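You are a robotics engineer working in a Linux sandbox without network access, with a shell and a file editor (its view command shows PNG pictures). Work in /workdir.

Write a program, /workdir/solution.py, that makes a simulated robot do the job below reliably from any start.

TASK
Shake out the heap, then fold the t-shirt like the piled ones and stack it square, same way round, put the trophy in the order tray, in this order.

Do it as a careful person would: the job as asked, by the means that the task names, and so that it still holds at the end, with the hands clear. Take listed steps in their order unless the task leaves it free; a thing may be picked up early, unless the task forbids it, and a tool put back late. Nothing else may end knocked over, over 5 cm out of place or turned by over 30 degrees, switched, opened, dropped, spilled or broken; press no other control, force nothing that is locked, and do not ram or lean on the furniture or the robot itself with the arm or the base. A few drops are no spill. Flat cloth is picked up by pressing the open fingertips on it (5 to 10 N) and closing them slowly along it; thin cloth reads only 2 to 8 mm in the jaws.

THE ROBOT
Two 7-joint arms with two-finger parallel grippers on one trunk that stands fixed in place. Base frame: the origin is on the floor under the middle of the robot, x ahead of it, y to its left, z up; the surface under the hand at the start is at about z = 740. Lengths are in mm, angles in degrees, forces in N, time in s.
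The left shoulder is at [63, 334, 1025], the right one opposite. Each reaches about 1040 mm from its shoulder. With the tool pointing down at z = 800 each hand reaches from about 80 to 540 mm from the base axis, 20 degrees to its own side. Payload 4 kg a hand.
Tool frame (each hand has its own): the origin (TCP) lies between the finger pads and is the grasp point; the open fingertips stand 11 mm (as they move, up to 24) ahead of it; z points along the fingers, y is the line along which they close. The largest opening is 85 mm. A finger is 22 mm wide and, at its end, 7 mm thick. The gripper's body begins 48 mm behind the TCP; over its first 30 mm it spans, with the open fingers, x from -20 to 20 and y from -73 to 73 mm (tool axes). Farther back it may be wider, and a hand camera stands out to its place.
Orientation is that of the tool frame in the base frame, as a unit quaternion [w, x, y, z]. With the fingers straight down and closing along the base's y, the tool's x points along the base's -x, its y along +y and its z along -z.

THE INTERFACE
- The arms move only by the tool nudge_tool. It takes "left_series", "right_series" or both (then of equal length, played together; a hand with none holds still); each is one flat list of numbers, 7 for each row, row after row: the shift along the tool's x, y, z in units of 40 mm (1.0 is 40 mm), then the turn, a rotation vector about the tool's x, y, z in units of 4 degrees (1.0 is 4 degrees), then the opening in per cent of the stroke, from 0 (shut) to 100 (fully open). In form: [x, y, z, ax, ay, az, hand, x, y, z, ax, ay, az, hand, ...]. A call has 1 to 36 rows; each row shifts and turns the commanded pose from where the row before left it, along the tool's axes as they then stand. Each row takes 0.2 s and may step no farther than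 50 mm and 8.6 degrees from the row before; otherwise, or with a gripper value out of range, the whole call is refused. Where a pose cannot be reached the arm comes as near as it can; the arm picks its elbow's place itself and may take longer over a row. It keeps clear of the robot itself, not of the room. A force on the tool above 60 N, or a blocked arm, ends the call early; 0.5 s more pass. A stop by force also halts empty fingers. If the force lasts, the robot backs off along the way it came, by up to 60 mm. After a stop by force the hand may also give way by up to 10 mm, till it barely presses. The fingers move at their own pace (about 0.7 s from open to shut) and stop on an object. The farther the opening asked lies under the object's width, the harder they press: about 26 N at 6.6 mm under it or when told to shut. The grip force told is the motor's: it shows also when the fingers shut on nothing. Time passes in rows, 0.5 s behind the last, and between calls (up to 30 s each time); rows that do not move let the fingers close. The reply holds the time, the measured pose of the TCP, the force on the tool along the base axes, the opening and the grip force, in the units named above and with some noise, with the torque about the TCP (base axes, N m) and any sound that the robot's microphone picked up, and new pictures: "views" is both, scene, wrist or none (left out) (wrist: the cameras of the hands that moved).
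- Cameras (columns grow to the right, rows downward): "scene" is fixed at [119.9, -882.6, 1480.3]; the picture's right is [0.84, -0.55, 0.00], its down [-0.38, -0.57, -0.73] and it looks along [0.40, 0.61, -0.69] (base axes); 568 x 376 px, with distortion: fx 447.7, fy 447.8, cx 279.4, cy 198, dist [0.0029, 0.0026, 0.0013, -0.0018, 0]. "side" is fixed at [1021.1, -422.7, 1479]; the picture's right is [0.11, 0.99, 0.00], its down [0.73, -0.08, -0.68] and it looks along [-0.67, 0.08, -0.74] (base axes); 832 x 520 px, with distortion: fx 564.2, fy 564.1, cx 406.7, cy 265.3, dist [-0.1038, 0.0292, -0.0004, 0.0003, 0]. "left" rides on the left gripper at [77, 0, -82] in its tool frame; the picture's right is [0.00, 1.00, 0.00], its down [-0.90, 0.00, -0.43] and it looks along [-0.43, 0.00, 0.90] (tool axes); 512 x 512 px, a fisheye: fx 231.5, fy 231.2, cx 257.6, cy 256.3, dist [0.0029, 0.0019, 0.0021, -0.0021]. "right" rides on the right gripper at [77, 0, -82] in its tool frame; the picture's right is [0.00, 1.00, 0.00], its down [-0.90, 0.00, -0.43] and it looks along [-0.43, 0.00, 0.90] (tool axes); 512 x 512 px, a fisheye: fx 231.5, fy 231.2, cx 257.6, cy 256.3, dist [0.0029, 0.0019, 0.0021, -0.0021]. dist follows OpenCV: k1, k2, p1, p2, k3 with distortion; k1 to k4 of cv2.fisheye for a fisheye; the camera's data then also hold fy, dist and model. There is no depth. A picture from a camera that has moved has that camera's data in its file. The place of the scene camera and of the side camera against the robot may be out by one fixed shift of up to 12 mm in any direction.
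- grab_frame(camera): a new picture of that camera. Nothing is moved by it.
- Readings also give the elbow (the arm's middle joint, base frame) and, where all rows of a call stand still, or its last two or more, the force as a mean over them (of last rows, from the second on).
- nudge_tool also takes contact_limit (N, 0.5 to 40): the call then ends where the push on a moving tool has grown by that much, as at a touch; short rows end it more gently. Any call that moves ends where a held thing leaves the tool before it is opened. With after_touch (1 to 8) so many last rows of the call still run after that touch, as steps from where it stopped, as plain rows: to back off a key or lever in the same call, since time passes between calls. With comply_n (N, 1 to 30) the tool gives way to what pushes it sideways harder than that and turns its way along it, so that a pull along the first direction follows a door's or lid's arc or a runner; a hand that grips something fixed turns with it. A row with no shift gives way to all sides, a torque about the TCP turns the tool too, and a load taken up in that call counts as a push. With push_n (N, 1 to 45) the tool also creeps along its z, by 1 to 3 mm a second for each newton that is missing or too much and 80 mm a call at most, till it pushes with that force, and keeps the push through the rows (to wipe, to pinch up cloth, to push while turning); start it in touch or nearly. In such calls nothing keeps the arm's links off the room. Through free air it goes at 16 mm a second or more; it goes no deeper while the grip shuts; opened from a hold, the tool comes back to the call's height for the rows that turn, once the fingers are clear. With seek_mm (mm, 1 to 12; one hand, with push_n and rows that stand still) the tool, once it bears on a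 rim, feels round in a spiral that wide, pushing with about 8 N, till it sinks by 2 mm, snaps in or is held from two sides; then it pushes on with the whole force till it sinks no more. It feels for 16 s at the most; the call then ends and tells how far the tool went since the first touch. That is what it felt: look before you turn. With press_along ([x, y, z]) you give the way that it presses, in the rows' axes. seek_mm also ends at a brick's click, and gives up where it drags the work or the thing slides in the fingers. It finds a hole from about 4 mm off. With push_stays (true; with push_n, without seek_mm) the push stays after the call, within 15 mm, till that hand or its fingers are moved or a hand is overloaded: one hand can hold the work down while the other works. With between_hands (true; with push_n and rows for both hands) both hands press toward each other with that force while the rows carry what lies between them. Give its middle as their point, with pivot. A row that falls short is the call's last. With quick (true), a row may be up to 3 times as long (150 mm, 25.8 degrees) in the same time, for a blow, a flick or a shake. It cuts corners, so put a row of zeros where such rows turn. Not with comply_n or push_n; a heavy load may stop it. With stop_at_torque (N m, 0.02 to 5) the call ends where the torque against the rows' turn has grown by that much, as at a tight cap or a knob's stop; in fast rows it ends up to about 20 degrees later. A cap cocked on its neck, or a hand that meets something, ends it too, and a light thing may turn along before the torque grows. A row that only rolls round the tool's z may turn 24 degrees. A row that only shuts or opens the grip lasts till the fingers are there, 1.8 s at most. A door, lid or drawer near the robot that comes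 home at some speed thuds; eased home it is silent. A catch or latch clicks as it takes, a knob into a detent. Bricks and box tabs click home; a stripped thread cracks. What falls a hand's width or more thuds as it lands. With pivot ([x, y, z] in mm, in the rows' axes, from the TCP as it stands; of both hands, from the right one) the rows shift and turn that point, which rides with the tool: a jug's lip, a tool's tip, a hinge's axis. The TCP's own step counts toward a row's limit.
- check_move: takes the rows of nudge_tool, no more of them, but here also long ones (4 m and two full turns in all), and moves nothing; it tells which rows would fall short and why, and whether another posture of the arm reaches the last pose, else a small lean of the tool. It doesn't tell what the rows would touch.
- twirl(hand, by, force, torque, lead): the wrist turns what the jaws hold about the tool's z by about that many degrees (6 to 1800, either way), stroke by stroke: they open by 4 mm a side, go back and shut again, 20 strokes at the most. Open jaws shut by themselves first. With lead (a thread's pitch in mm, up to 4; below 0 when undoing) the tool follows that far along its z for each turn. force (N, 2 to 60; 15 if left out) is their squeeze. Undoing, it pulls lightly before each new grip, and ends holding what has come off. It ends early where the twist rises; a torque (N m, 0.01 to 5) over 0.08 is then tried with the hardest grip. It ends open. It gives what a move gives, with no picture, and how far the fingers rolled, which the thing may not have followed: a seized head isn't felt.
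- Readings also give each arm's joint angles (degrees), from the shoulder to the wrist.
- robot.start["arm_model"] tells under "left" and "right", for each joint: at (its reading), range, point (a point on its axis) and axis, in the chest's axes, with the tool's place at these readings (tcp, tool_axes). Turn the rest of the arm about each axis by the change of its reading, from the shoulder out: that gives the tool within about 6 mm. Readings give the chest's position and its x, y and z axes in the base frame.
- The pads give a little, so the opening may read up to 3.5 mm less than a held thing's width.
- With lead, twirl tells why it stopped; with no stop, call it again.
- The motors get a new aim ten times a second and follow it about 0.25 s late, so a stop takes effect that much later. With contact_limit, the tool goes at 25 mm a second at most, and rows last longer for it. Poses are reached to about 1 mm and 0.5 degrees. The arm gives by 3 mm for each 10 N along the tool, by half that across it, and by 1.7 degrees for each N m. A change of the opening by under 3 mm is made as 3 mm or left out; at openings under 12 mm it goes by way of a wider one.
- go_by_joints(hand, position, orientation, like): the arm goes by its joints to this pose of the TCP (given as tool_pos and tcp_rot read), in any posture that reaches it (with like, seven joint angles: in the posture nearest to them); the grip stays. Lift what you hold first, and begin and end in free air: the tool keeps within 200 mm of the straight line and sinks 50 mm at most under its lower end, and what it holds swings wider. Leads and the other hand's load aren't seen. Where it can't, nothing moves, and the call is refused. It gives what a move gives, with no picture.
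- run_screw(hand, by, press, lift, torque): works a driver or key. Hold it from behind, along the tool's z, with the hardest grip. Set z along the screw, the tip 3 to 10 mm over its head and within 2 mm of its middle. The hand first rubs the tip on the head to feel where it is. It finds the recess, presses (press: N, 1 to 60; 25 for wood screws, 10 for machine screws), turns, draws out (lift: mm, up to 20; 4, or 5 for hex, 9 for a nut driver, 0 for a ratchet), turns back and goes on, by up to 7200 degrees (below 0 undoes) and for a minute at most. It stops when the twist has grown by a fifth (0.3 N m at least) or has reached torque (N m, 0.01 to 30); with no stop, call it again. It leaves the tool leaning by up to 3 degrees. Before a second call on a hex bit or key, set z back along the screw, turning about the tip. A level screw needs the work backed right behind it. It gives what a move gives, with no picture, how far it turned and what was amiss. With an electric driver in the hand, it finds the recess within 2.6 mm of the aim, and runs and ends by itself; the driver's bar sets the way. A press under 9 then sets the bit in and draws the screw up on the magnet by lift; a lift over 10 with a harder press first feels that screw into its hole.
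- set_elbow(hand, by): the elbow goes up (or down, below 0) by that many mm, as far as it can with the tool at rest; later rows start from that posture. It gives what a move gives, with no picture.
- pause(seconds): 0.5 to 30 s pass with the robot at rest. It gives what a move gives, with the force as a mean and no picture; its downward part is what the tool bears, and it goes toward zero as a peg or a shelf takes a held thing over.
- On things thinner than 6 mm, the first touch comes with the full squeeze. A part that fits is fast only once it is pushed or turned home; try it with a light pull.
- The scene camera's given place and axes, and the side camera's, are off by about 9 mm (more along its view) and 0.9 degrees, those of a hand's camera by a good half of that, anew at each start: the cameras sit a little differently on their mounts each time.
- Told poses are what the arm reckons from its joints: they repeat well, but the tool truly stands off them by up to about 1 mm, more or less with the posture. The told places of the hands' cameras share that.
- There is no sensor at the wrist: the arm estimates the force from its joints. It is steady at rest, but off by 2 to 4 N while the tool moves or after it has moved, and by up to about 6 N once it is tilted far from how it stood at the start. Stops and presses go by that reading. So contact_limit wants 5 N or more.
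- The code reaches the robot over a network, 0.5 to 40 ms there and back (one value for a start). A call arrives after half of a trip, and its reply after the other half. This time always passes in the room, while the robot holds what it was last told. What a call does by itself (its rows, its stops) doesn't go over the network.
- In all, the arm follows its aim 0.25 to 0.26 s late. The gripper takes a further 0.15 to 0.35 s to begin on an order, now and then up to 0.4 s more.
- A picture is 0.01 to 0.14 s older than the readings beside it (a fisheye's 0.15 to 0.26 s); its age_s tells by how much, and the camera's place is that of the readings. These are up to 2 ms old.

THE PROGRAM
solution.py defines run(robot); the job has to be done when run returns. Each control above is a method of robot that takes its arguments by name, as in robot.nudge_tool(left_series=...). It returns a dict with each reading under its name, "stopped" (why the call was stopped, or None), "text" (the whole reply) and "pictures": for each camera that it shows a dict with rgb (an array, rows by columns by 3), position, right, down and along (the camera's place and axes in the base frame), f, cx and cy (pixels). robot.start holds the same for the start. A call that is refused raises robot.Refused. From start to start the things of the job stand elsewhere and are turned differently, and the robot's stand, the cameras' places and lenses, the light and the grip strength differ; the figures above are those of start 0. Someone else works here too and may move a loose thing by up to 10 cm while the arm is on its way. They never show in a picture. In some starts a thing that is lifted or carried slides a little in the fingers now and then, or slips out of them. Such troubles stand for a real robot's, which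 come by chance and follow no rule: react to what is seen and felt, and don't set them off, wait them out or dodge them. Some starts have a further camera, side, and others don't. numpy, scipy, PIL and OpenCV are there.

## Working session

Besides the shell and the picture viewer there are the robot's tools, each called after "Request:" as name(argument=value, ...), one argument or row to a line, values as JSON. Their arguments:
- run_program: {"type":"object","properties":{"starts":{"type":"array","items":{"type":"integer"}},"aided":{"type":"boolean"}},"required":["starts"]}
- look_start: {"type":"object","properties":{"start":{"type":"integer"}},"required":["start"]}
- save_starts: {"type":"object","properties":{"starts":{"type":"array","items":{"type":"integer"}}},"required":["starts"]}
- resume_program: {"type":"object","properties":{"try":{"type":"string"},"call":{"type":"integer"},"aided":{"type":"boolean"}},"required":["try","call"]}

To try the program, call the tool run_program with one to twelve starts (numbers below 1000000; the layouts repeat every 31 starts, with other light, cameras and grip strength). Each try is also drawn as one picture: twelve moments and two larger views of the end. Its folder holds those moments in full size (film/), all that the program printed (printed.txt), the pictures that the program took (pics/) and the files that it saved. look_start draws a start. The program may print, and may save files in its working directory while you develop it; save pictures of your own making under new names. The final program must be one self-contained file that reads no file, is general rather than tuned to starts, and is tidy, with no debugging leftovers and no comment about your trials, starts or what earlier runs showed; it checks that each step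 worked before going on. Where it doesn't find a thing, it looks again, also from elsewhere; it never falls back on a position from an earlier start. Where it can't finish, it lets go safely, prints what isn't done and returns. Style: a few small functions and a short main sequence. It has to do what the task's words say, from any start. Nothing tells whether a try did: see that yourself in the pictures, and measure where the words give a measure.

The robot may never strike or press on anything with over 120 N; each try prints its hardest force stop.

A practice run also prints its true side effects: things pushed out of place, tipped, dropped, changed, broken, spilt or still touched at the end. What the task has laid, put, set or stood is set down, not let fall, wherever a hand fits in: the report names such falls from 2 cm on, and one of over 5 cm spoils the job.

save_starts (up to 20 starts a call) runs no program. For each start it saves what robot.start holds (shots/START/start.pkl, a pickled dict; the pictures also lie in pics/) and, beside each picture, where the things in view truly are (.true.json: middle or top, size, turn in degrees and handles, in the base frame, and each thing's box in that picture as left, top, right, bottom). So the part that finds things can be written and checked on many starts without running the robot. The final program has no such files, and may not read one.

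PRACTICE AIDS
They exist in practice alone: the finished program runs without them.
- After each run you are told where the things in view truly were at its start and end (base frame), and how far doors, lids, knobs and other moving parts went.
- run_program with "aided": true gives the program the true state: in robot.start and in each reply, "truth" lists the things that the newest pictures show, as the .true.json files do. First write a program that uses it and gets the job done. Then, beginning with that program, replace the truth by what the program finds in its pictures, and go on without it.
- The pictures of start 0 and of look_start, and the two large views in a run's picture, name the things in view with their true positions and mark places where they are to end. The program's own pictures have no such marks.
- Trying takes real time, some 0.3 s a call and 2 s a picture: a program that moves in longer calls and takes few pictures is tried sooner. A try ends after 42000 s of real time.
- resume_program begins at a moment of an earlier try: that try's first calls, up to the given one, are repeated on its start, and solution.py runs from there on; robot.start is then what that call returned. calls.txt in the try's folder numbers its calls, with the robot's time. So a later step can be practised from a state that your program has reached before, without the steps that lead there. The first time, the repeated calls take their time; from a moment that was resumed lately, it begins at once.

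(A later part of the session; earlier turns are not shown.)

Request:
run_program(
  starts=[125,95,105,85,86,341,100,40,53,77,52,92],
  aided=true,
)

```text
start 125: the program ran to its end; ended at 313 s after 118 calls; force stops 0; side effects: order shirt is still touched; picture: runs/018_start125/film.png
truly, at the start (base frame, mm): printed yellow t-shirt middle [679.0, 358.0, 772.0], its own corners (two of the hem, then the upper outer ends) [[689.0, 280.0, 741.0], [675.0, 351.0, 741.0], [773.0, 415.0, 741.0], [606.0, 298.0, 741.0]], the middle of its top edge [695.0, 444.0, 745.0], 20% lying open; trophy middle [411.0, -558.0, 785.0], turned 170.0 degrees; order tray top [572.0, -599.0, 744.0], turned -90.0 degrees; folded yellow t-shirt middle [446.0, 103.0, 777.0], turned -76.0 degrees; folded yellow t-shirt middle [459.0, 105.0, 756.0], turned -78.0 degrees; shirt board middle [453.0, 102.0, 743.0], turned -77.0 degrees
truly, at the end (base frame, mm): printed yellow t-shirt middle [533.0, -254.0, 749.0], its own corners (two of the hem, then the upper outer ends) [[753.0, -235.0, 760.0], [737.0, -308.0, 768.0], [444.0, -264.0, 765.0], [451.0, -231.0, 755.0]], the middle of its top edge [336.0, -257.0, 742.0], 48% lying open; trophy middle [411.0, -558.0, 785.0], turned 170.0 degrees; order tray top [572.0, -599.0, 744.0], turned -90.0 degrees; order tray middle [572.0, -599.0, 755.0], turned -90.0 degrees; folded yellow t-shirt middle [459.0, 105.0, 756.0], turned -78.0 degrees; shirt board middle [453.0, 102.0, 743.0], turned -77.0 degrees; folded yellow t-shirt middle [446.0, 103.0, 777.0], turned -76.0 degrees

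start 95: the program ran to its end; ended at 409 s after 159 calls; force stops 0; side effects: order tray was pushed out of place; picture: runs/018_start95/film.png
truly, at the start (base frame, mm): printed yellow t-shirt middle [457.0, -99.0, 772.0], its own corners (two of the hem, then the upper outer ends) [[536.0, -95.0, 741.0], [464.0, -104.0, 741.0], [408.0, -1.0, 741.0], [512.0, -176.0, 741.0]], the middle of its top edge [373.0, -77.0, 745.0], 20% lying open; trophy middle [320.0, -508.0, 785.0], turned -67.0 degrees; order tray top [501.0, -419.0, 744.0], turned -96.0 degrees; folded yellow t-shirt middle [437.0, 174.0, 777.0], turned -86.0 degrees; order tray middle [501.0, -419.0, 755.0], turned -96.0 degrees; folded yellow t-shirt middle [450.0, 170.0, 756.0], turned -88.0 degrees; shirt board middle [444.0, 171.0, 743.0], turned -87.0 degrees
truly, at the end (base frame, mm): printed yellow t-shirt middle [426.0, 171.0, 805.0], its own corners (two of the hem, then the upper outer ends) [[493.0, 242.0, 793.0], [498.0, 128.0, 789.0], [424.0, 150.0, 814.0], [452.0, 204.0, 799.0]], the middle of its top edge [542.0, 149.0, 789.0], 27% lying open; trophy middle [482.0, -421.0, 785.0], turned -81.0 degrees; order tray top [588.0, -372.0, 744.0], turned -90.0 degrees; folded yellow t-shirt middle [437.0, 174.0, 777.0], turned -86.0 degrees; folded yellow t-shirt middle [450.0, 170.0, 756.0], turned -88.0 degrees; shirt board middle [444.0, 171.0, 743.0], turned -87.0 degrees; order tray middle [588.0, -372.0, 755.0], turned -90.0 degrees

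start 105: the program ran to its end; ended at 463 s after 188 calls; force stops 0; side effects: none; picture: runs/018_start105/film.png
truly, at the start (base frame, mm): printed yellow t-shirt middle [724.0, 499.0, 772.0], its own corners (two of the hem, then the upper outer ends) [[730.0, 420.0, 741.0], [720.0, 492.0, 741.0], [821.0, 551.0, 741.0], [648.0, 442.0, 741.0]], the middle of its top edge [744.0, 583.0, 745.0], 21% lying open; trophy middle [366.0, -395.0, 785.0], turned -36.0 degrees; order tray top [562.0, -366.0, 744.0], turned -87.0 degrees; folded yellow t-shirt middle [494.0, 280.0, 777.0], turned -86.0 degrees; folded yellow t-shirt middle [507.0, 275.0, 756.0], turned -88.0 degrees; shirt board middle [501.0, 277.0, 743.0], turned -87.0 degrees; order tray middle [562.0, -366.0, 755.0], turned -87.0 degrees
truly, at the end (base frame, mm): printed yellow t-shirt middle [489.0, 273.0, 802.0], its own corners (two of the hem, then the upper outer ends) [[543.0, 351.0, 792.0], [567.0, 179.0, 785.0], [525.0, 239.0, 801.0], [530.0, 322.0, 800.0]], the middle of its top edge [613.0, 261.0, 783.0], 30% lying open; trophy middle [562.0, -367.0, 789.0], turned -36.0 degrees; order tray top [562.0, -366.0, 744.0], turned -87.0 degrees; folded yellow t-shirt middle [494.0, 280.0, 777.0], turned -86.0 degrees; folded yellow t-shirt middle [507.0, 275.0, 756.0], turned -88.0 degrees; shirt board middle [501.0, 277.0, 743.0], turned -87.0 degrees; order tray middle [562.0, -366.0, 755.0], turned -87.0 degrees

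start 85: the program ran to its end; ended at 404 s after 156 calls; force stops 0; side effects: none; picture: runs/018_start85/film.png
truly, at the start (base frame, mm): printed yellow t-shirt middle [457.0, -49.0, 772.0], its own corners (two of the hem, then the upper outer ends) [[536.0, -45.0, 741.0], [464.0, -54.0, 741.0], [408.0, 49.0, 741.0], [512.0, -126.0, 741.0]], the middle of its top edge [373.0, -27.0, 745.0], 20% lying open; trophy middle [390.0, -393.0, 785.0], turned -161.0 degrees; order tray top [545.0, -358.0, 744.0], turned -75.0 degrees; order tray middle [545.0, -358.0, 755.0], turned -75.0 degrees; folded yellow t-shirt middle [481.0, 242.0, 777.0], turned -75.0 degrees; folded yellow t-shirt middle [494.0, 243.0, 756.0], turned -77.0 degrees; shirt board middle [488.0, 240.0, 743.0], turned -76.0 degrees
truly, at the end (base frame, mm): printed yellow t-shirt middle [487.0, 240.0, 798.0], its own corners (two of the hem, then the upper outer ends) [[454.0, 328.0, 749.0], [524.0, 149.0, 756.0], [561.0, 217.0, 800.0], [498.0, 321.0, 799.0]], the middle of its top edge [587.0, 265.0, 789.0], 36% lying open; trophy middle [544.0, -358.0, 789.0], turned -161.0 degrees; order tray top [545.0, -358.0, 744.0], turned -75.0 degrees; folded yellow t-shirt middle [481.0, 242.0, 777.0], turned -74.0 degrees; folded yellow t-shirt middle [494.0, 243.0, 756.0], turned -77.0 degrees; order tray middle [545.0, -358.0, 755.0], turned -75.0 degrees; shirt board middle [488.0, 240.0, 743.0], turned -76.0 degrees

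start 86: the program ran to its end; ended at 363 s after 192 calls; force stops 0; side effects: none; picture: runs/018_start86/film.png
truly, at the start (base frame, mm): printed yellow t-shirt middle [507.0, -199.0, 772.0], its own corners (two of the hem, then the upper outer ends) [[586.0, -195.0, 741.0], [514.0, -204.0, 741.0], [458.0, -101.0, 741.0], [562.0, -276.0, 741.0]], the middle of its top edge [423.0, -177.0, 745.0], 20% lying open; trophy middle [424.0, -543.0, 785.0], turned 78.0 degrees; order tray top [601.0, -600.0, 744.0], turned -75.0 degrees; order tray middle [601.0, -600.0, 755.0], turned -75.0 degrees; folded yellow t-shirt middle [517.0, 201.0, 777.0], turned -78.0 degrees; folded yellow t-shirt middle [531.0, 202.0, 756.0], turned -80.0 degrees; shirt board middle [525.0, 199.0, 743.0], turned -79.0 degrees
truly, at the end (base frame, mm): printed yellow t-shirt middle [507.0, -199.0, 772.0], its own corners (two of the hem, then the upper outer ends) [[586.0, -195.0, 741.0], [514.0, -204.0, 741.0], [458.0, -101.0, 741.0], [562.0, -276.0, 741.0]], the middle of its top edge [423.0, -177.0, 745.0], 20% lying open; trophy middle [424.0, -543.0, 785.0], turned 78.0 degrees; order tray top [601.0, -600.0, 744.0], turned -75.0 degrees; folded yellow t-shirt middle [517.0, 201.0, 777.0], turned -78.0 degrees; folded yellow t-shirt middle [531.0, 202.0, 756.0], turned -80.0 degrees; order tray middle [601.0, -600.0, 755.0], turned -75.0 degrees; shirt board middle [525.0, 199.0, 743.0], turned -79.0 degrees

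start 341: the program ran to its end; ended at 162 s after 72 calls; force stops 0; side effects: none; picture: runs/018_start341/film.png
truly, at the start (base frame, mm): printed yellow t-shirt middle [513.0, -181.0, 772.0], its own corners (two of the hem, then the upper outer ends) [[434.0, -185.0, 741.0], [506.0, -176.0, 741.0], [562.0, -279.0, 741.0], [458.0, -104.0, 741.0]], the middle of its top edge [597.0, -203.0, 745.0], 21% lying open; trophy middle [333.0, -581.0, 785.0], turned -84.0 degrees; order tray top [598.0, -602.0, 744.0], turned -64.0 degrees; folded yellow t-shirt middle [479.0, 208.0, 777.0], turned -61.0 degrees; folded yellow t-shirt middle [491.0, 202.0, 756.0], turned -64.0 degrees; shirt board middle [486.0, 208.0, 743.0], turned -62.0 degrees; order tray middle [598.0, -602.0, 755.0], turned -64.0 degrees
truly, at the end (base frame, mm): printed yellow t-shirt middle [513.0, -181.0, 772.0], its own corners (two of the hem, then the upper outer ends) [[434.0, -185.0, 741.0], [506.0, -176.0, 741.0], [562.0, -279.0, 741.0], [458.0, -104.0, 741.0]], the middle of its top edge [597.0, -203.0, 745.0], 21% lying open; trophy middle [333.0, -581.0, 785.0], turned -84.0 degrees; order tray top [598.0, -602.0, 744.0], turned -64.0 degrees; folded yellow t-shirt middle [479.0, 208.0, 777.0], turned -61.0 degrees; folded yellow t-shirt middle [491.0, 202.0, 756.0], turned -64.0 degrees; shirt board middle [486.0, 208.0, 743.0], turned -62.0 degrees; order tray middle [598.0, -602.0, 755.0], turned -64.0 degrees

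start 100: the program ran to its end; ended at 417 s after 147 calls; force stops 0; side effects: none; picture: runs/018_start100/film.png
truly, at the start (base frame, mm): printed yellow t-shirt middle [507.0, -99.0, 772.0], its own corners (two of the hem, then the upper outer ends) [[586.0, -95.0, 741.0], [514.0, -104.0, 741.0], [458.0, -1.0, 741.0], [562.0, -176.0, 741.0]], the middle of its top edge [423.0, -77.0, 745.0], 20% lying open; trophy middle [334.0, -432.0, 785.0], turned -94.0 degrees; order tray top [626.0, -502.0, 744.0], turned -115.0 degrees; order tray middle [626.0, -502.0, 755.0], turned -115.0 degrees
truly, at the end (base frame, mm): printed yellow t-shirt middle [328.0, 18.0, 760.0], its own corners (two of the hem, then the upper outer ends) [[297.0, 80.0, 742.0], [443.0, 53.0, 752.0], [324.0, -226.0, 757.0], [254.0, 133.0, 719.0]], the middle of its top edge [366.0, -2.0, 788.0], 28% lying open; trophy middle [334.0, -432.0, 785.0], turned -94.0 degrees; order tray top [626.0, -502.0, 744.0], turned -115.0 degrees; folded yellow t-shirt middle [442.0, 338.0, 777.0], turned -90.0 degrees; folded yellow t-shirt middle [452.0, 329.0, 756.0], turned -93.0 degrees; order tray middle [626.0, -502.0, 755.0], turned -115.0 degrees; shirt board middle [448.0, 335.0, 743.0], turned -91.0 degrees

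start 40: the program ran to its end; ended at 391 s after 136 calls; force stops 0; side effects: none; picture: runs/018_start40/film.png
truly, at the start (base frame, mm): printed yellow t-shirt middle [513.0, -81.0, 772.0], its own corners (two of the hem, then the upper outer ends) [[434.0, -85.0, 741.0], [506.0, -76.0, 741.0], [562.0, -179.0, 741.0], [458.0, -4.0, 741.0]], the middle of its top edge [597.0, -103.0, 745.0], 21% lying open; trophy middle [407.0, -467.0, 785.0], turned -116.0 degrees; order tray top [598.0, -396.0, 744.0], turned -65.0 degrees; order tray middle [598.0, -396.0, 755.0], turned -65.0 degrees; folded yellow t-shirt middle [503.0, 302.0, 777.0], turned -108.0 degrees; folded yellow t-shirt middle [509.0, 292.0, 756.0], turned -111.0 degrees; shirt board middle [508.0, 296.0, 743.0], turned -109.0 degrees
truly, at the end (base frame, mm): printed yellow t-shirt middle [537.0, -94.0, 745.0], its own corners (two of the hem, then the upper outer ends) [[756.0, 56.0, 755.0], [752.0, -242.0, 751.0], [452.0, -249.0, 747.0], [475.0, 49.0, 741.0]], the middle of its top edge [335.0, -93.0, 742.0], 93% lying open; trophy middle [407.0, -467.0, 785.0], turned -116.0 degrees; order tray top [598.0, -396.0, 744.0], turned -65.0 degrees; folded yellow t-shirt middle [503.0, 302.0, 777.0], turned -108.0 degrees; folded yellow t-shirt middle [509.0, 292.0, 756.0], turned -111.0 degrees; order tray middle [598.0, -396.0, 755.0], turned -65.0 degrees; shirt board middle [508.0, 296.0, 743.0], turned -109.0 degrees

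start 53: the program ran to its end; ended at 404 s after 156 calls; force stops 0; side effects: none; picture: runs/018_start53/film.png
truly, at the start (base frame, mm): printed yellow t-shirt middle [557.0, -149.0, 772.0], its own corners (two of the hem, then the upper outer ends) [[636.0, -145.0, 741.0], [564.0, -154.0, 741.0], [508.0, -51.0, 741.0], [612.0, -226.0, 741.0]], the middle of its top edge [473.0, -127.0, 745.0], 20% lying open; trophy middle [391.0, -445.0, 785.0], turned -140.0 degrees; order tray top [566.0, -454.0, 744.0], turned 153.0 degrees; order tray middle [566.0, -454.0, 755.0], turned 153.0 degrees; folded yellow t-shirt middle [507.0, 269.0, 777.0], turned -72.0 degrees; folded yellow t-shirt middle [520.0, 269.0, 756.0], turned -75.0 degrees; shirt board middle [515.0, 268.0, 743.0], turned -74.0 degrees
truly, at the end (base frame, mm): printed yellow t-shirt middle [491.0, 256.0, 806.0], its own corners (two of the hem, then the upper outer ends) [[517.0, 351.0, 796.0], [568.0, 227.0, 790.0], [514.0, 227.0, 816.0], [519.0, 279.0, 812.0]], the middle of its top edge [615.0, 273.0, 789.0], 25% lying open; trophy middle [566.0, -455.0, 789.0], turned -140.0 degrees; order tray top [566.0, -454.0, 744.0], turned 153.0 degrees; folded yellow t-shirt middle [507.0, 269.0, 777.0], turned -72.0 degrees; folded yellow t-shirt middle [520.0, 269.0, 756.0], turned -75.0 degrees; order tray middle [566.0, -454.0, 755.0], turned 153.0 degrees; shirt board middle [515.0, 268.0, 743.0], turned -74.0 degrees

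start 77: the program ran to its end; ended at 457 s after 190 calls; force stops 0; side effects: none; picture: runs/018_start77/film.png
truly, at the start (base frame, mm): printed yellow t-shirt middle [738.0, 430.0, 772.0], its own corners (two of the hem, then the upper outer ends) [[734.0, 351.0, 741.0], [734.0, 424.0, 741.0], [841.0, 469.0, 741.0], [656.0, 383.0, 741.0]], the middle of its top edge [769.0, 511.0, 745.0], 21% lying open; trophy middle [427.0, -486.0, 785.0], turned -155.0 degrees; order tray top [605.0, -408.0, 744.0], turned -79.0 degrees; order tray middle [605.0, -408.0, 755.0], turned -79.0 degrees; folded yellow t-shirt middle [519.0, 175.0, 777.0], turned -91.0 degrees; folded yellow t-shirt middle [530.0, 165.0, 756.0], turned -93.0 degrees; shirt board middle [526.0, 172.0, 743.0], turned -92.0 degrees
truly, at the end (base frame, mm): printed yellow t-shirt middle [517.0, 175.0, 803.0], its own corners (two of the hem, then the upper outer ends) [[556.0, 265.0, 765.0], [574.0, 107.0, 791.0], [526.0, 158.0, 818.0], [571.0, 252.0, 792.0]], the middle of its top edge [633.0, 111.0, 786.0], 31% lying open; trophy middle [604.0, -409.0, 789.0], turned -155.0 degrees; order tray top [605.0, -408.0, 744.0], turned -79.0 degrees; folded yellow t-shirt middle [519.0, 175.0, 777.0], turned -91.0 degrees; folded yellow t-shirt middle [530.0, 165.0, 756.0], turned -93.0 degrees; shirt board middle [526.0, 172.0, 743.0], turned -92.0 degrees; order tray middle [605.0, -408.0, 755.0], turned -79.0 degrees

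start 52: the program ran to its end; ended at 433 s after 174 calls; force stops 0; side effects: none; picture: runs/018_start52/film.png
truly, at the start (base frame, mm): printed yellow t-shirt middle [463.0, -131.0, 772.0], its own corners (two of the hem, then the upper outer ends) [[384.0, -135.0, 741.0], [456.0, -126.0, 741.0], [512.0, -229.0, 741.0], [408.0, -54.0, 741.0]], the middle of its top edge [547.0, -153.0, 745.0], 21% lying open; trophy middle [400.0, -490.0, 785.0], turned 30.0 degrees; order tray top [573.0, -462.0, 744.0], turned -90.0 degrees; folded yellow t-shirt middle [460.0, 147.0, 777.0], turned -97.0 degrees; folded yellow t-shirt middle [469.0, 131.0, 756.0], turned -100.0 degrees; order tray middle [573.0, -462.0, 755.0], turned -90.0 degrees; shirt board middle [467.0, 142.0, 743.0], turned -99.0 degrees
truly, at the end (base frame, mm): printed yellow t-shirt middle [450.0, 147.0, 804.0], its own corners (two of the hem, then the upper outer ends) [[497.0, 194.0, 791.0], [498.0, 75.0, 792.0], [481.0, 101.0, 803.0], [511.0, 190.0, 792.0]], the middle of its top edge [586.0, 98.0, 774.0], 29% lying open; trophy middle [572.0, -463.0, 789.0], turned 31.0 degrees; order tray top [573.0, -462.0, 744.0], turned -90.0 degrees; folded yellow t-shirt middle [460.0, 147.0, 777.0], turned -97.0 degrees; folded yellow t-shirt middle [469.0, 131.0, 756.0], turned -100.0 degrees; shirt board middle [467.0, 142.0, 743.0], turned -99.0 degrees; order tray middle [573.0, -462.0, 755.0], turned -90.0 degrees

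start 92: the program ran to its end; ended at 407 s after 163 calls; force stops 0; side effects: none; picture: runs/018_start92/film.png
truly, at the start (base frame, mm): printed yellow t-shirt middle [568.0, 416.0, 772.0], its own corners (two of the hem, then the upper outer ends) [[573.0, 337.0, 741.0], [564.0, 409.0, 741.0], [666.0, 467.0, 741.0], [492.0, 360.0, 741.0]], the middle of its top edge [589.0, 500.0, 745.0], 21% lying open; trophy middle [307.0, -450.0, 785.0], turned -153.0 degrees; order tray top [566.0, -497.0, 744.0], turned -116.0 degrees; folded yellow t-shirt middle [403.0, 168.0, 777.0], turned -95.0 degrees; folded yellow t-shirt middle [412.0, 154.0, 756.0], turned -98.0 degrees; shirt board middle [409.0, 164.0, 743.0], turned -97.0 degrees
truly, at the end (base frame, mm): printed yellow t-shirt middle [408.0, 161.0, 802.0], its own corners (two of the hem, then the upper outer ends) [[454.0, 242.0, 796.0], [404.0, 103.0, 789.0], [460.0, 77.0, 791.0], [428.0, 178.0, 800.0]], the middle of its top edge [532.0, 189.0, 783.0], 32% lying open; trophy middle [567.0, -498.0, 789.0], turned -153.0 degrees; order tray top [566.0, -497.0, 744.0], turned -116.0 degrees; folded yellow t-shirt middle [403.0, 168.0, 777.0], turned -95.0 degrees; folded yellow t-shirt middle [412.0, 154.0, 756.0], turned -98.0 degrees; shirt board middle [409.0, 164.0, 743.0], turned -97.0 degrees; order tray middle [566.0, -497.0, 755.0], turned -116.0 degrees
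```

```bash
cd /workdir && ls && wc -l src/*.py dev/*.py && ls runs | tail -30 && cat tmp/brief.sh && cat dev.sh mk.sh
```

```text
__pycache__
dev
dev.sh
mk.sh
pics
runs
shots
solution.py
src
start0
tmp
   67 src/a_head.py
  181 src/b_arms.py
  106 src/c_see.py
   56 src/d_shirt.py
  263 src/e_steps.py
   62 dev/act.py
  212 dev/core.py
   34 dev/dry.py
   16 dev/e1.py
   10 dev/e2.py
   36 dev/e3.py
   38 dev/e4.py
   61 dev/e5.py
   47 dev/e6.py
   59 dev/e7.py
   29 dev/e8.py
  141 dev/lib0.py
   75 dev/log.py
 1493 total
015_start23
015_start24
015_start28
015_start3
015_start30
015_start4
016_start310
016_start43
016_start54
016_start55
016_start63
016_start64
016_start66
016_start69
017_start46
017_start61
017_start74
017_start94
018_start100
018_start105
018_start125
018_start341
018_start40
018_start52
018_start53
018_start77
018_start85
018_start86
018_start92
018_start95
#!/bin/bash
for d in /workdir/runs/$1_start*; do echo "#### $d"; grep -E '^(==|!!|END|lane|   TEXT)|Trouble:|Error' $d/log.txt | cut -c1-${2:-170} | tr '\n' ';' | sed 's/== //g'; echo; done
#!/bin/bash
cd /workdir; ./mk.sh src/a_head.py src/b_arms.py src/c_see.py src/d_shirt.py src/e_steps.py dev/log.py "$@"
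#!/bin/bash
cat "$@" > /workdir/solution.py; python3 -m py_compile /workdir/solution.py; date
```

```bash
cd /workdir && cat src/a_head.py src/b_arms.py
```

```text
"""Shake out the t-shirt, fold it, stack it on the pile, then put the trophy in the order tray.

Lengths are in mm and angles in degrees, in the base frame; heights count from the table.
"""
from collections import namedtuple

import cv2
import numpy as np
from scipy.spatial.transform import Rotation

TABLE = 740.0
PILE_HEIGHT, TROPHY_HEIGHT, TRAY_HEIGHT = 48.0, 90.0, 30.0

HANDS = ('left', 'right')
SIDE = {'left': 1.0, 'right': -1.0}
SHOULDER = {hand: np.array([60.0, 333.0 * SIDE[hand], 1025.0]) for hand in HANDS}
UPPER_ARM, FOREARM, WRIST_TO_TIP, TCP_TO_TIP, CAMERA_OUT = 421.0, 314.0, 333.0, 23.0, 77.0

PARK = {hand: np.array([400.0, 470.0 * SIDE[hand], TABLE + 330, 180.0, 0.0, 0.0, 100.0]) for hand in HANDS}
CAMERAS_OUT = {'left': 270.0, 'right': 90.0}
RIGHT_VIEWS = [(520, -470), (600, -620), (560, -280)]
COLLAR_X = 308.0

MAP_FROM, MAP_TO, CELL = np.array([240.0, -760.0]), np.array([940.0, 660.0]), 2.0


class Trouble(Exception):
    """A step did not work."""


# ---------------------------------------------------------------- plane geometry

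def unit(angle):
    return np.array([np.cos(np.radians(angle)), np.sin(np.radians(angle))])


def bearing(vector):
    return np.degrees(np.arctan2(vector[1], vector[0]))


def wrap(angle, period=360.0):
    return (angle + period / 2) % period - period / 2


def norm(vectors):
    return np.linalg.norm(vectors, axis=-1)


class Box(namedtuple('Box', 'centre angle length width')):
    """A rectangle on the table; its length runs along the bearing 'angle'."""

    @classmethod
    def around(cls, points, angle):
        axes = np.array([unit(angle), unit(angle + 90)])
        low, high = (points @ axes.T).min(0), (points @ axes.T).max(0)
        return cls((low + high) / 2 @ axes, angle, *(high - low))

    def at(self, along, across=0.0):
        return self.centre + along * unit(self.angle) + across * unit(self.angle + 90)

    def local(self, points):
        return (points - self.centre) @ np.array([unit(self.angle), unit(self.angle + 90)]).T

    def corners(self, margin=0.0):
        return np.array([self.at(i * (self.length / 2 + margin), j * (self.width / 2 + margin))
                         for i, j in ((1, 1), (1, -1), (-1, -1), (-1, 1))])


# ---------------------------------------------------------------- moving

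def aim(xy=None, z=None, yaw=None, lean=None, grip=None):
    """A goal for a hand's fingertips: [x, y, z, yaw, lean x, lean y, opening]; what is left out stays."""
    keep = np.nan
    return np.array([*((keep, keep) if xy is None else xy), keep if z is None else TABLE + z,
                     keep if yaw is None else yaw, *((keep, keep) if lean is None else lean),
                     keep if grip is None else grip], float)


def abreast(centre, z, span, angle, turns=None, vee=0.0):
    """Goals for both hands, side by side as seen along the bearing 'angle', the wrists leant apart by 'vee'."""
    return {hand: aim(centre + SIDE[hand] * unit(angle + 90) * span / 2, z, turns and angle + turns[hand],
                      (0, -SIDE[hand] * vee)) for hand in HANDS}


def frame(yaw, lean):
    """Tool axes: turned by yaw about the vertical, then with the fingertips leant along 'lean'."""
    tilt = Rotation.from_rotvec([lean[1], -lean[0], 0.0], degrees=True)
    return (tilt * Rotation.from_euler('z', yaw, degrees=True)).as_matrix() @ np.diag([-1.0, 1.0, -1.0])


def outward(hand, place):
    return bearing(place[:2] - SHOULDER[hand][:2])


def reach_lean(hand, tip, lean):
    """The lean nearest to the wanted one with which the arm is neither overstretched nor cramped."""
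    for _ in range(90):
        along = frame(0.0, lean)[:, 2]
        arm = tip - WRIST_TO_TIP * along - SHOULDER[hand]
        far = norm(arm)
        up = np.array([0.0, 0.0, 1.0]) - arm * arm[2] / far ** 2
        bend = np.arccos(np.clip((FOREARM ** 2 + far ** 2 - UPPER_ARM ** 2) / (2 * FOREARM * far), -1, 1))
        forearm = np.cos(bend) * arm / far - np.sin(bend) * up / norm(up)
        if 285 < far < 712 and forearm @ along > np.cos(np.radians(108)):
            break
        lean = lean + unit(outward(hand, tip)) * (1 if far > 285 else -1)
    return lean


def tool_pose(hand, goal):
    yaw = np.clip(goal[3], outward(hand, goal) + 15, outward(hand, goal) + 340)
    axes = frame(yaw, reach_lean(hand, goal[:3], goal[4:6]))
    return goal[:3] - TCP_TO_TIP * axes[:, 2], axes


def easier_yaw(hand, spot, yaw, turn=0.0):
    """Of the two yaws that close the fingers along one line, the one that leaves the wrist room to turn."""
    middle = outward(hand, spot) + 178
    return middle + wrap(yaw - middle + np.clip(turn / 2, -65, 65), 180.0) - np.clip(turn / 2, -65, 65)


class Arms:
    """Moves the fingertips of both hands through goals and takes pictures with the hands' cameras."""

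    def __init__(self, robot):
        self.robot, self.reply = robot, robot.start
        self.goal = {hand: self.measured(hand, 100.0) for hand in HANDS}
        self.camera_shift = {hand: np.zeros(3) for hand in HANDS}

    def pose(self, hand):
        return (np.array(self.reply[hand + '_tool_pos'], float),
                Rotation.from_quat(np.roll(self.reply[hand + '_tcp_rot'], -1)).as_matrix())

    def measured(self, hand, grip):
        tcp, axes = self.pose(hand)
        lean = np.degrees(np.arccos(np.clip(-axes[2, 2], -1, 1))) * unit(bearing(axes[:, 2]))
        yaw = -bearing((frame(0.0, lean).T @ axes)[:, 0])
        tip = tcp + TCP_TO_TIP * axes[:, 2]
        return np.array([*tip, outward(hand, tip) + (yaw - outward(hand, tip)) % 360, *lean, grip])

    def width(self, hand):
        return self.reply[hand + '_gripper_width']

    def holding(self):
        return [hand for hand in HANDS if self.goal[hand][6] < 45 and self.width(hand) > 0.85 * self.goal[hand][6] + 0.6]

    @staticmethod
    def leg(hand, pose, start, end, count):
        """Rows along a straight line of goals, and the pose that they end in."""
        rows, (tcp, axes) = [], pose
        for goal in np.linspace(start, end, count + 1)[1:]:
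            next_tcp, next_axes = tool_pose(hand, goal)
            turn = Rotation.from_matrix(axes.T @ next_axes).as_rotvec(degrees=True)
            rows.append([*(axes.T @ (next_tcp - tcp) / 40), *(turn / 4), np.clip(goal[6], 0, 100)])
            tcp, axes = next_tcp, next_axes
        return rows, (tcp, axes)

    def play(self, rows, **options):
        for start in range(0, len(next(iter(rows.values()))), 36):
            series = {hand + '_series': np.ravel(rows[hand][start:start + 36]).tolist() for hand in rows}
            self.reply = self.robot.nudge_tool(**series, **options)
            if self.reply['stopped']:
                break

    def move(self, *ways, pace=45.0, **options):
        """Go through the ways (each gives goals by hand) at 'pace' mm a row; a touch may end the move."""
        hands = [hand for hand in HANDS if any(hand in way for way in ways)]
        poses, rows, scale = {h: self.pose(h) for h in hands}, {h: [] for h in hands}, 3.0 if pace > 50 else 1.0
        for way in ways:
            ends = {h: np.where(np.isnan(way.get(h, aim())), self.goal[h], way.get(h, aim())) for h in hands}
            least = max(1, *(int(np.ceil(norm((ends[h] - self.goal[h])[:3]) / pace - 1e-6)) for h in hands))
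            for count in range(least, least + 60):
                legs = {h: self.leg(h, poses[h], self.goal[h], ends[h], count) for h in hands}
                steps = np.vstack([legs[h][0] for h in hands])
                if norm(steps[:, :3]).max() < 1.24 * scale and norm(steps[:, 3:6]).max() < 2.1 * scale:
                    break
            for hand in hands:
                rows[hand] += legs[hand][0]
                poses[hand], self.goal[hand] = legs[hand][1], ends[hand]
        self.play(rows, quick=pace > 50, **options)
        if self.reply['stopped'] or any(norm(self.pose(h)[0] - poses[h][0]) > 14 for h in hands):
            self.goal.update({h: self.measured(h, self.goal[h][6]) for h in hands})
            if 'contact_limit' not in options:
                raise Trouble(self.reply['stopped'] or 'an arm fell short')

    def grip(self, hands, opening):
        self.play({hand: [[0.0] * 6 + [opening]] for hand in hands})
        for hand in hands:
            self.goal[hand][6] = opening

    def jump(self, hand, goal):
        """Go by the joints to a goal in free air, into a posture with the elbow up and a little out."""
        goal = np.append(goal[:6], self.goal[hand][6])
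        if np.allclose(goal, self.goal[hand]):
            return
        tcp, axes = tool_pose(hand, goal)
        away, side = outward(hand, goal), SIDE[hand]
        try:
            self.reply = self.robot.go_by_joints(
                hand=hand, position=tcp.tolist(), orientation=np.roll(Rotation.from_matrix(axes).as_quat(), 1).tolist(),
                like=[-side * away - 12, 50.0, -25.0, 70.0, 25.0, 70.0, -side * wrap(goal[3] - away - 180)])
        except self.robot.Refused as refusal:
            raise Trouble(f'the {hand} arm found no way') from refusal
        self.goal[hand] = goal

    def park(self):
        for hand in sorted(HANDS, key=lambda hand: -SIDE[hand] * self.goal[hand][1]):
            self.jump(hand, PARK[hand])

    def picture(self, hand):
        self.reply = self.robot.pause(seconds=0.5)
        camera = dict(self.robot.grab_frame(camera=hand)['pictures'][hand])
        camera['position'] = camera['position'] + self.pose(hand)[1] @ self.camera_shift[hand]
        return camera

    def look(self, hand, place, z=330.0, yaw=180.0):
        """A picture from straight above a place."""
        self.jump(hand, aim(place + CAMERA_OUT * unit(yaw), z, yaw, (0, 0)))
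        return self.picture(hand)

    def pinch(self, spots, opening, hover=35.0, push=7.0):
        """Come in from each hand's own side, press the open tips on the cloth and shut them."""
        self.park()
        for hand, spot in spots.items():
            self.jump(hand, np.array([spot[0], spot[1] + 100 * SIDE[hand], TABLE + 180, *spot[3:]]))
        self.move(*({hand: np.array([*spot[:2], spot[2] + rise + 11 * np.sin(np.radians(norm(spot[4:6]))), *spot[3:6],
                                     opening]) for hand, spot in spots.items()} for rise in (hover, 20, 10, 0)))
        self.play({hand: [[0.0] * 6 + [grip] for grip in (opening, opening, opening, 0.0, 0.0)] for hand in spots},
                  push_n=push)
        for hand in spots:
            self.goal[hand][2], self.goal[hand][6] = self.measured(hand, 0.0)[2], 0.0

    def carry(self, *ways, **options):
        """Move with something in each of the hands named, and make sure that it is still there."""
        if set(ways[0]) <= set(self.holding()):
            self.move(*ways, **options)
        if not set(ways[0]) <= set(self.holding()):
            raise Trouble('a hand was empty')

    def withdraw(self, opening=40.0, back=(0.0, 0.0)):
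        """Open the hands that are down at the work, lift them off and take both to their own sides."""
        hands = [hand for hand in HANDS if self.goal[hand][2] < TABLE + 170 or self.goal[hand][6] == 0]
        if hands:
            at = {hand: self.goal[hand][:3] - [0, 0, TABLE] for hand in hands}
            self.grip(hands, opening)
            self.move({h: aim(at[h][:2] + back, at[h][2] + 12) for h in hands},
                      {h: aim(z=at[h][2] + 75) for h in hands},
                      {h: aim(at[h][:2] + [0, 90 * SIDE[h]], max(180, at[h][2] + 75), grip=100) for h in hands})
```

```bash
cd /workdir && cat src/c_see.py
```

```text
# ---------------------------------------------------------------- seeing

def project(camera, points):
    """Pixels of a fisheye camera for points in space (far outside the picture where it sees none)."""
    x, y, z = ((points - camera['position']) @ camera[axis] for axis in ('right', 'down', 'along'))
    off_axis = np.hypot(x, y) + 1e-9
    angle = np.arctan2(off_axis, z)
    bent = angle * np.polyval([*camera['dist'][3::-1], 1.0], angle ** 2)
    scale = np.where(angle < 1.08, bent, 9.0) / off_axis
    return camera['cx'] + camera['f'] * x * scale, camera['cy'] + camera['fy'] * y * scale


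Blob = namedtuple('Blob', 'mask outline centre area')


def blobs(mask, least):
    """The patches of a map that cover at least that area, holes filled, the largest first."""
    mask = cv2.morphologyEx(mask.astype(np.uint8), cv2.MORPH_OPEN, np.ones((3, 3), np.uint8))
    found = []
    for contour in cv2.findContours(mask, cv2.RETR_EXTERNAL, cv2.CHAIN_APPROX_NONE)[0]:
        if cv2.contourArea(contour) * CELL ** 2 >= least:
            filled = cv2.drawContours(np.zeros_like(mask), [contour], -1, 1, -1) > 0
            found.append(Blob(filled, MAP_FROM + CELL * contour[:, 0, ::-1],
                              MAP_FROM + CELL * np.argwhere(filled).mean(0), filled.sum() * CELL ** 2))
    return sorted(found, key=lambda blob: -blob.area)


def first(candidates, name):
    for candidate in candidates:
        return candidate
    raise Trouble(f'the {name} was not found')


class Map:
    """A picture laid flat on a level plane and sorted by colour, with the table's grey as white."""

    def __init__(self, camera, height):
        self.camera, self.height = camera, height
        self.xy = np.stack(np.meshgrid(*(np.arange(a, b, CELL) for a, b in zip(MAP_FROM, MAP_TO)), indexing='ij'), -1)
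        columns, rows = project(camera, np.dstack([self.xy, np.full(self.xy.shape[:2], TABLE + height)]))
        rgb = cv2.remap(cv2.GaussianBlur(camera['rgb'].astype(np.float32), (0, 0), 0.8),
                        columns.astype(np.float32), rows.astype(np.float32), cv2.INTER_LINEAR) + 1.0
        near = norm(self.xy - camera['position'][:2]) < 350
        rgb /= np.median(rgb[near & (rgb.min(-1) > np.maximum(50, 0.75 * rgb.max(-1)))], axis=0)
        red, yellow = np.moveaxis(-np.diff(rgb) / rgb.max(-1, keepdims=True), -1, 0) * (rgb.max(-1) > 0.33)
        warmth = red + yellow
        self.hue = red / np.maximum(warmth, 0.05)
        self.warm = warmth > 0.55 * np.median(np.append(warmth[near & (warmth > 0.22)], 0.4)).clip(0.25, 0.55)
        self.red = self.warm & (self.hue > 0.62)
        self.gold = (warmth > 0.6) & (self.hue > 0.25)
        self.blue = warmth < -0.2
        self.coloured = cv2.morphologyEx((self.warm | self.blue).astype(np.uint8), cv2.MORPH_CLOSE,
                                         np.ones((5, 5), np.uint8)) > 0

    def hidden_by(self, box, height, margin):
        """The cells that a box of that height covers in this picture."""
        eye, corners = self.camera['position'], box.corners(margin)
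        stretch = (eye[2] - TABLE - self.height) / (eye[2] - TABLE - height)
        cells = (np.vstack([corners, eye[:2] + (corners - eye[:2]) * stretch]) - MAP_FROM) / CELL
        hull = cv2.convexHull(cells[:, ::-1].round().astype(np.int32))
        return cv2.fillConvexPoly(np.zeros(self.hue.shape, np.uint8), hull, 1) > 0


def roundness(blob):
    return blob.area / (np.pi * norm(blob.outline - blob.centre).max() ** 2)


def square_up(outline, angle):
    """The box round an outline, turned from the rough angle to follow its straight edges."""
    step = np.roll(outline, -15, 0) - np.roll(outline, 15, 0)
    for spread in (20.0, 8.0, 5.0):
        off = wrap(bearing(step.T) - angle, 90.0)
        angle += off[np.abs(off) < spread].mean() if (np.abs(off) < spread).any() else 0.0
    return Box.around(outline, angle)


def find_print(view):
    """The red disc and the blue band of the print on a folded shirt."""
    bands = blobs(view.blue, 2000)
    return first(((disc, band) for disc in blobs(view.red, 1300) for band in bands
                  if disc.area < 4500 and roundness(disc) > 0.55 and 30 < norm(disc.centre - band.centre) < 85), 'pile')


def find_pile(view):
    """The top shirt of the pile, as a box that points to its collar."""
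    disc, band = find_print(view)
    stack = first((b for b in blobs(view.coloured, 20000) if b.mask[disc.mask].any()), 'pile').mask
    shades = (255 * view.hue[stack & view.warm & ~view.red].clip(0, 1)).astype(np.uint8)
    wood_from = cv2.threshold(shades[None], 0, 255, cv2.THRESH_OTSU)[0] / 255
    shirt = cv2.morphologyEx((stack & ((view.warm & (view.hue < wood_from)) | band.mask | disc.mask)).astype(np.uint8),
                             cv2.MORPH_CLOSE, np.ones((5, 5), np.uint8))
    shirt = first((b for b in blobs(shirt, 20000) if b.mask[disc.mask].any()), 'pile')
    return square_up(shirt.outline, bearing(disc.centre - band.centre))


def find_tray(view):
    tray = first((b for b in blobs(view.blue, 12000) if b.area < 35000), 'tray')
    return Box.around(tray.outline, cv2.minAreaRect(tray.outline.astype(np.float32))[2])


def find_trophy(view):
    """The gold cup: a small patch of its own."""
    patches = [patch for patch in blobs(view.coloured, 500) if patch.area < 6000]
    cups = [cup for cup in blobs(view.gold, 500) if any(patch.mask[cup.mask].any() for patch in patches)]
    return first(sorted(cups, key=lambda cup: norm(cup.centre - view.camera['position'][:2])), 'trophy')
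```

```bash
cd /workdir && cat src/d_shirt.py
```

```text
Shirt = namedtuple('Shirt', Blob._fields + ('printed',))


def find_shirt(view, others):
    """The loose shirt: the largest patch of its colour that none of the other things (box, height) covers."""
    cloth = view.coloured & ~np.any([view.hidden_by(box, height, 5) for box, height in others], 0)
    shirt = first((b for b in blobs(cloth, 16000) if view.warm[b.mask].mean() > 0.6), 'shirt')
    return Shirt(*shirt, view.blue[shirt.mask].sum() * CELL ** 2)


def cells(blob):
    return MAP_FROM + CELL * np.argwhere(blob.mask)


def corner(outline, angle):
    return outline[np.argmax(outline @ unit(angle))]


def find_hem(shirt):
    """A straight end with two square corners, as a box without length that points outward; or None."""
    points, best = cells(shirt), (0.88, None)
    for angle in range(-180, 180, 2):
        depth = points @ unit(angle)
        band = points[depth > depth.max() - 70]
        width = np.ptp(band @ unit(angle + 90))
        filled = len(band) * CELL ** 2 / (70 * width)
        if 300 < width < 360 and filled > best[0]:
            best = filled, angle
    if best[1] is None:
        return None
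    points = points[points @ unit(best[1]) > (points @ unit(best[1])).max() - 70]
    left, right = corner(points, best[1] + 45), corner(points, best[1] - 45)
    return Box((left + right) / 2, bearing(left - right) - 90, 0.0, norm(left - right))


def lies_flat(shirt, hem, lane):
    """Is the shirt spread out in the lane at its full length, face down and with both sleeves out?"""
    along, across = hem.local(cells(shirt)).T
    body = (along > -370) & (np.abs(across) < hem.width / 2 - 10)
    return (abs(hem.angle) < 10 and norm(hem.at(-220) - lane) < 60 and shirt.printed < 500 and along.min() < -415
            and body.sum() * CELL ** 2 > 0.97 * 370 * (hem.width - 20)
            and min(across.max(), -across.min()) > hem.width / 2 + 15)


def farthest_corners(shirt):
    hull = cv2.convexHull(shirt.outline.astype(np.float32))[:, 0].astype(float)
    apart = norm(hull[:, None] - hull)
    return hull[list(np.unravel_index(apart.argmax(), apart.shape))]


def inside(shirt, tip, depth):
    """A spot that far into the cloth from a corner of it."""
    points = cells(shirt)
    return tip + depth * unit(bearing(points[norm(points - tip) < 45].mean(0) - tip))
```

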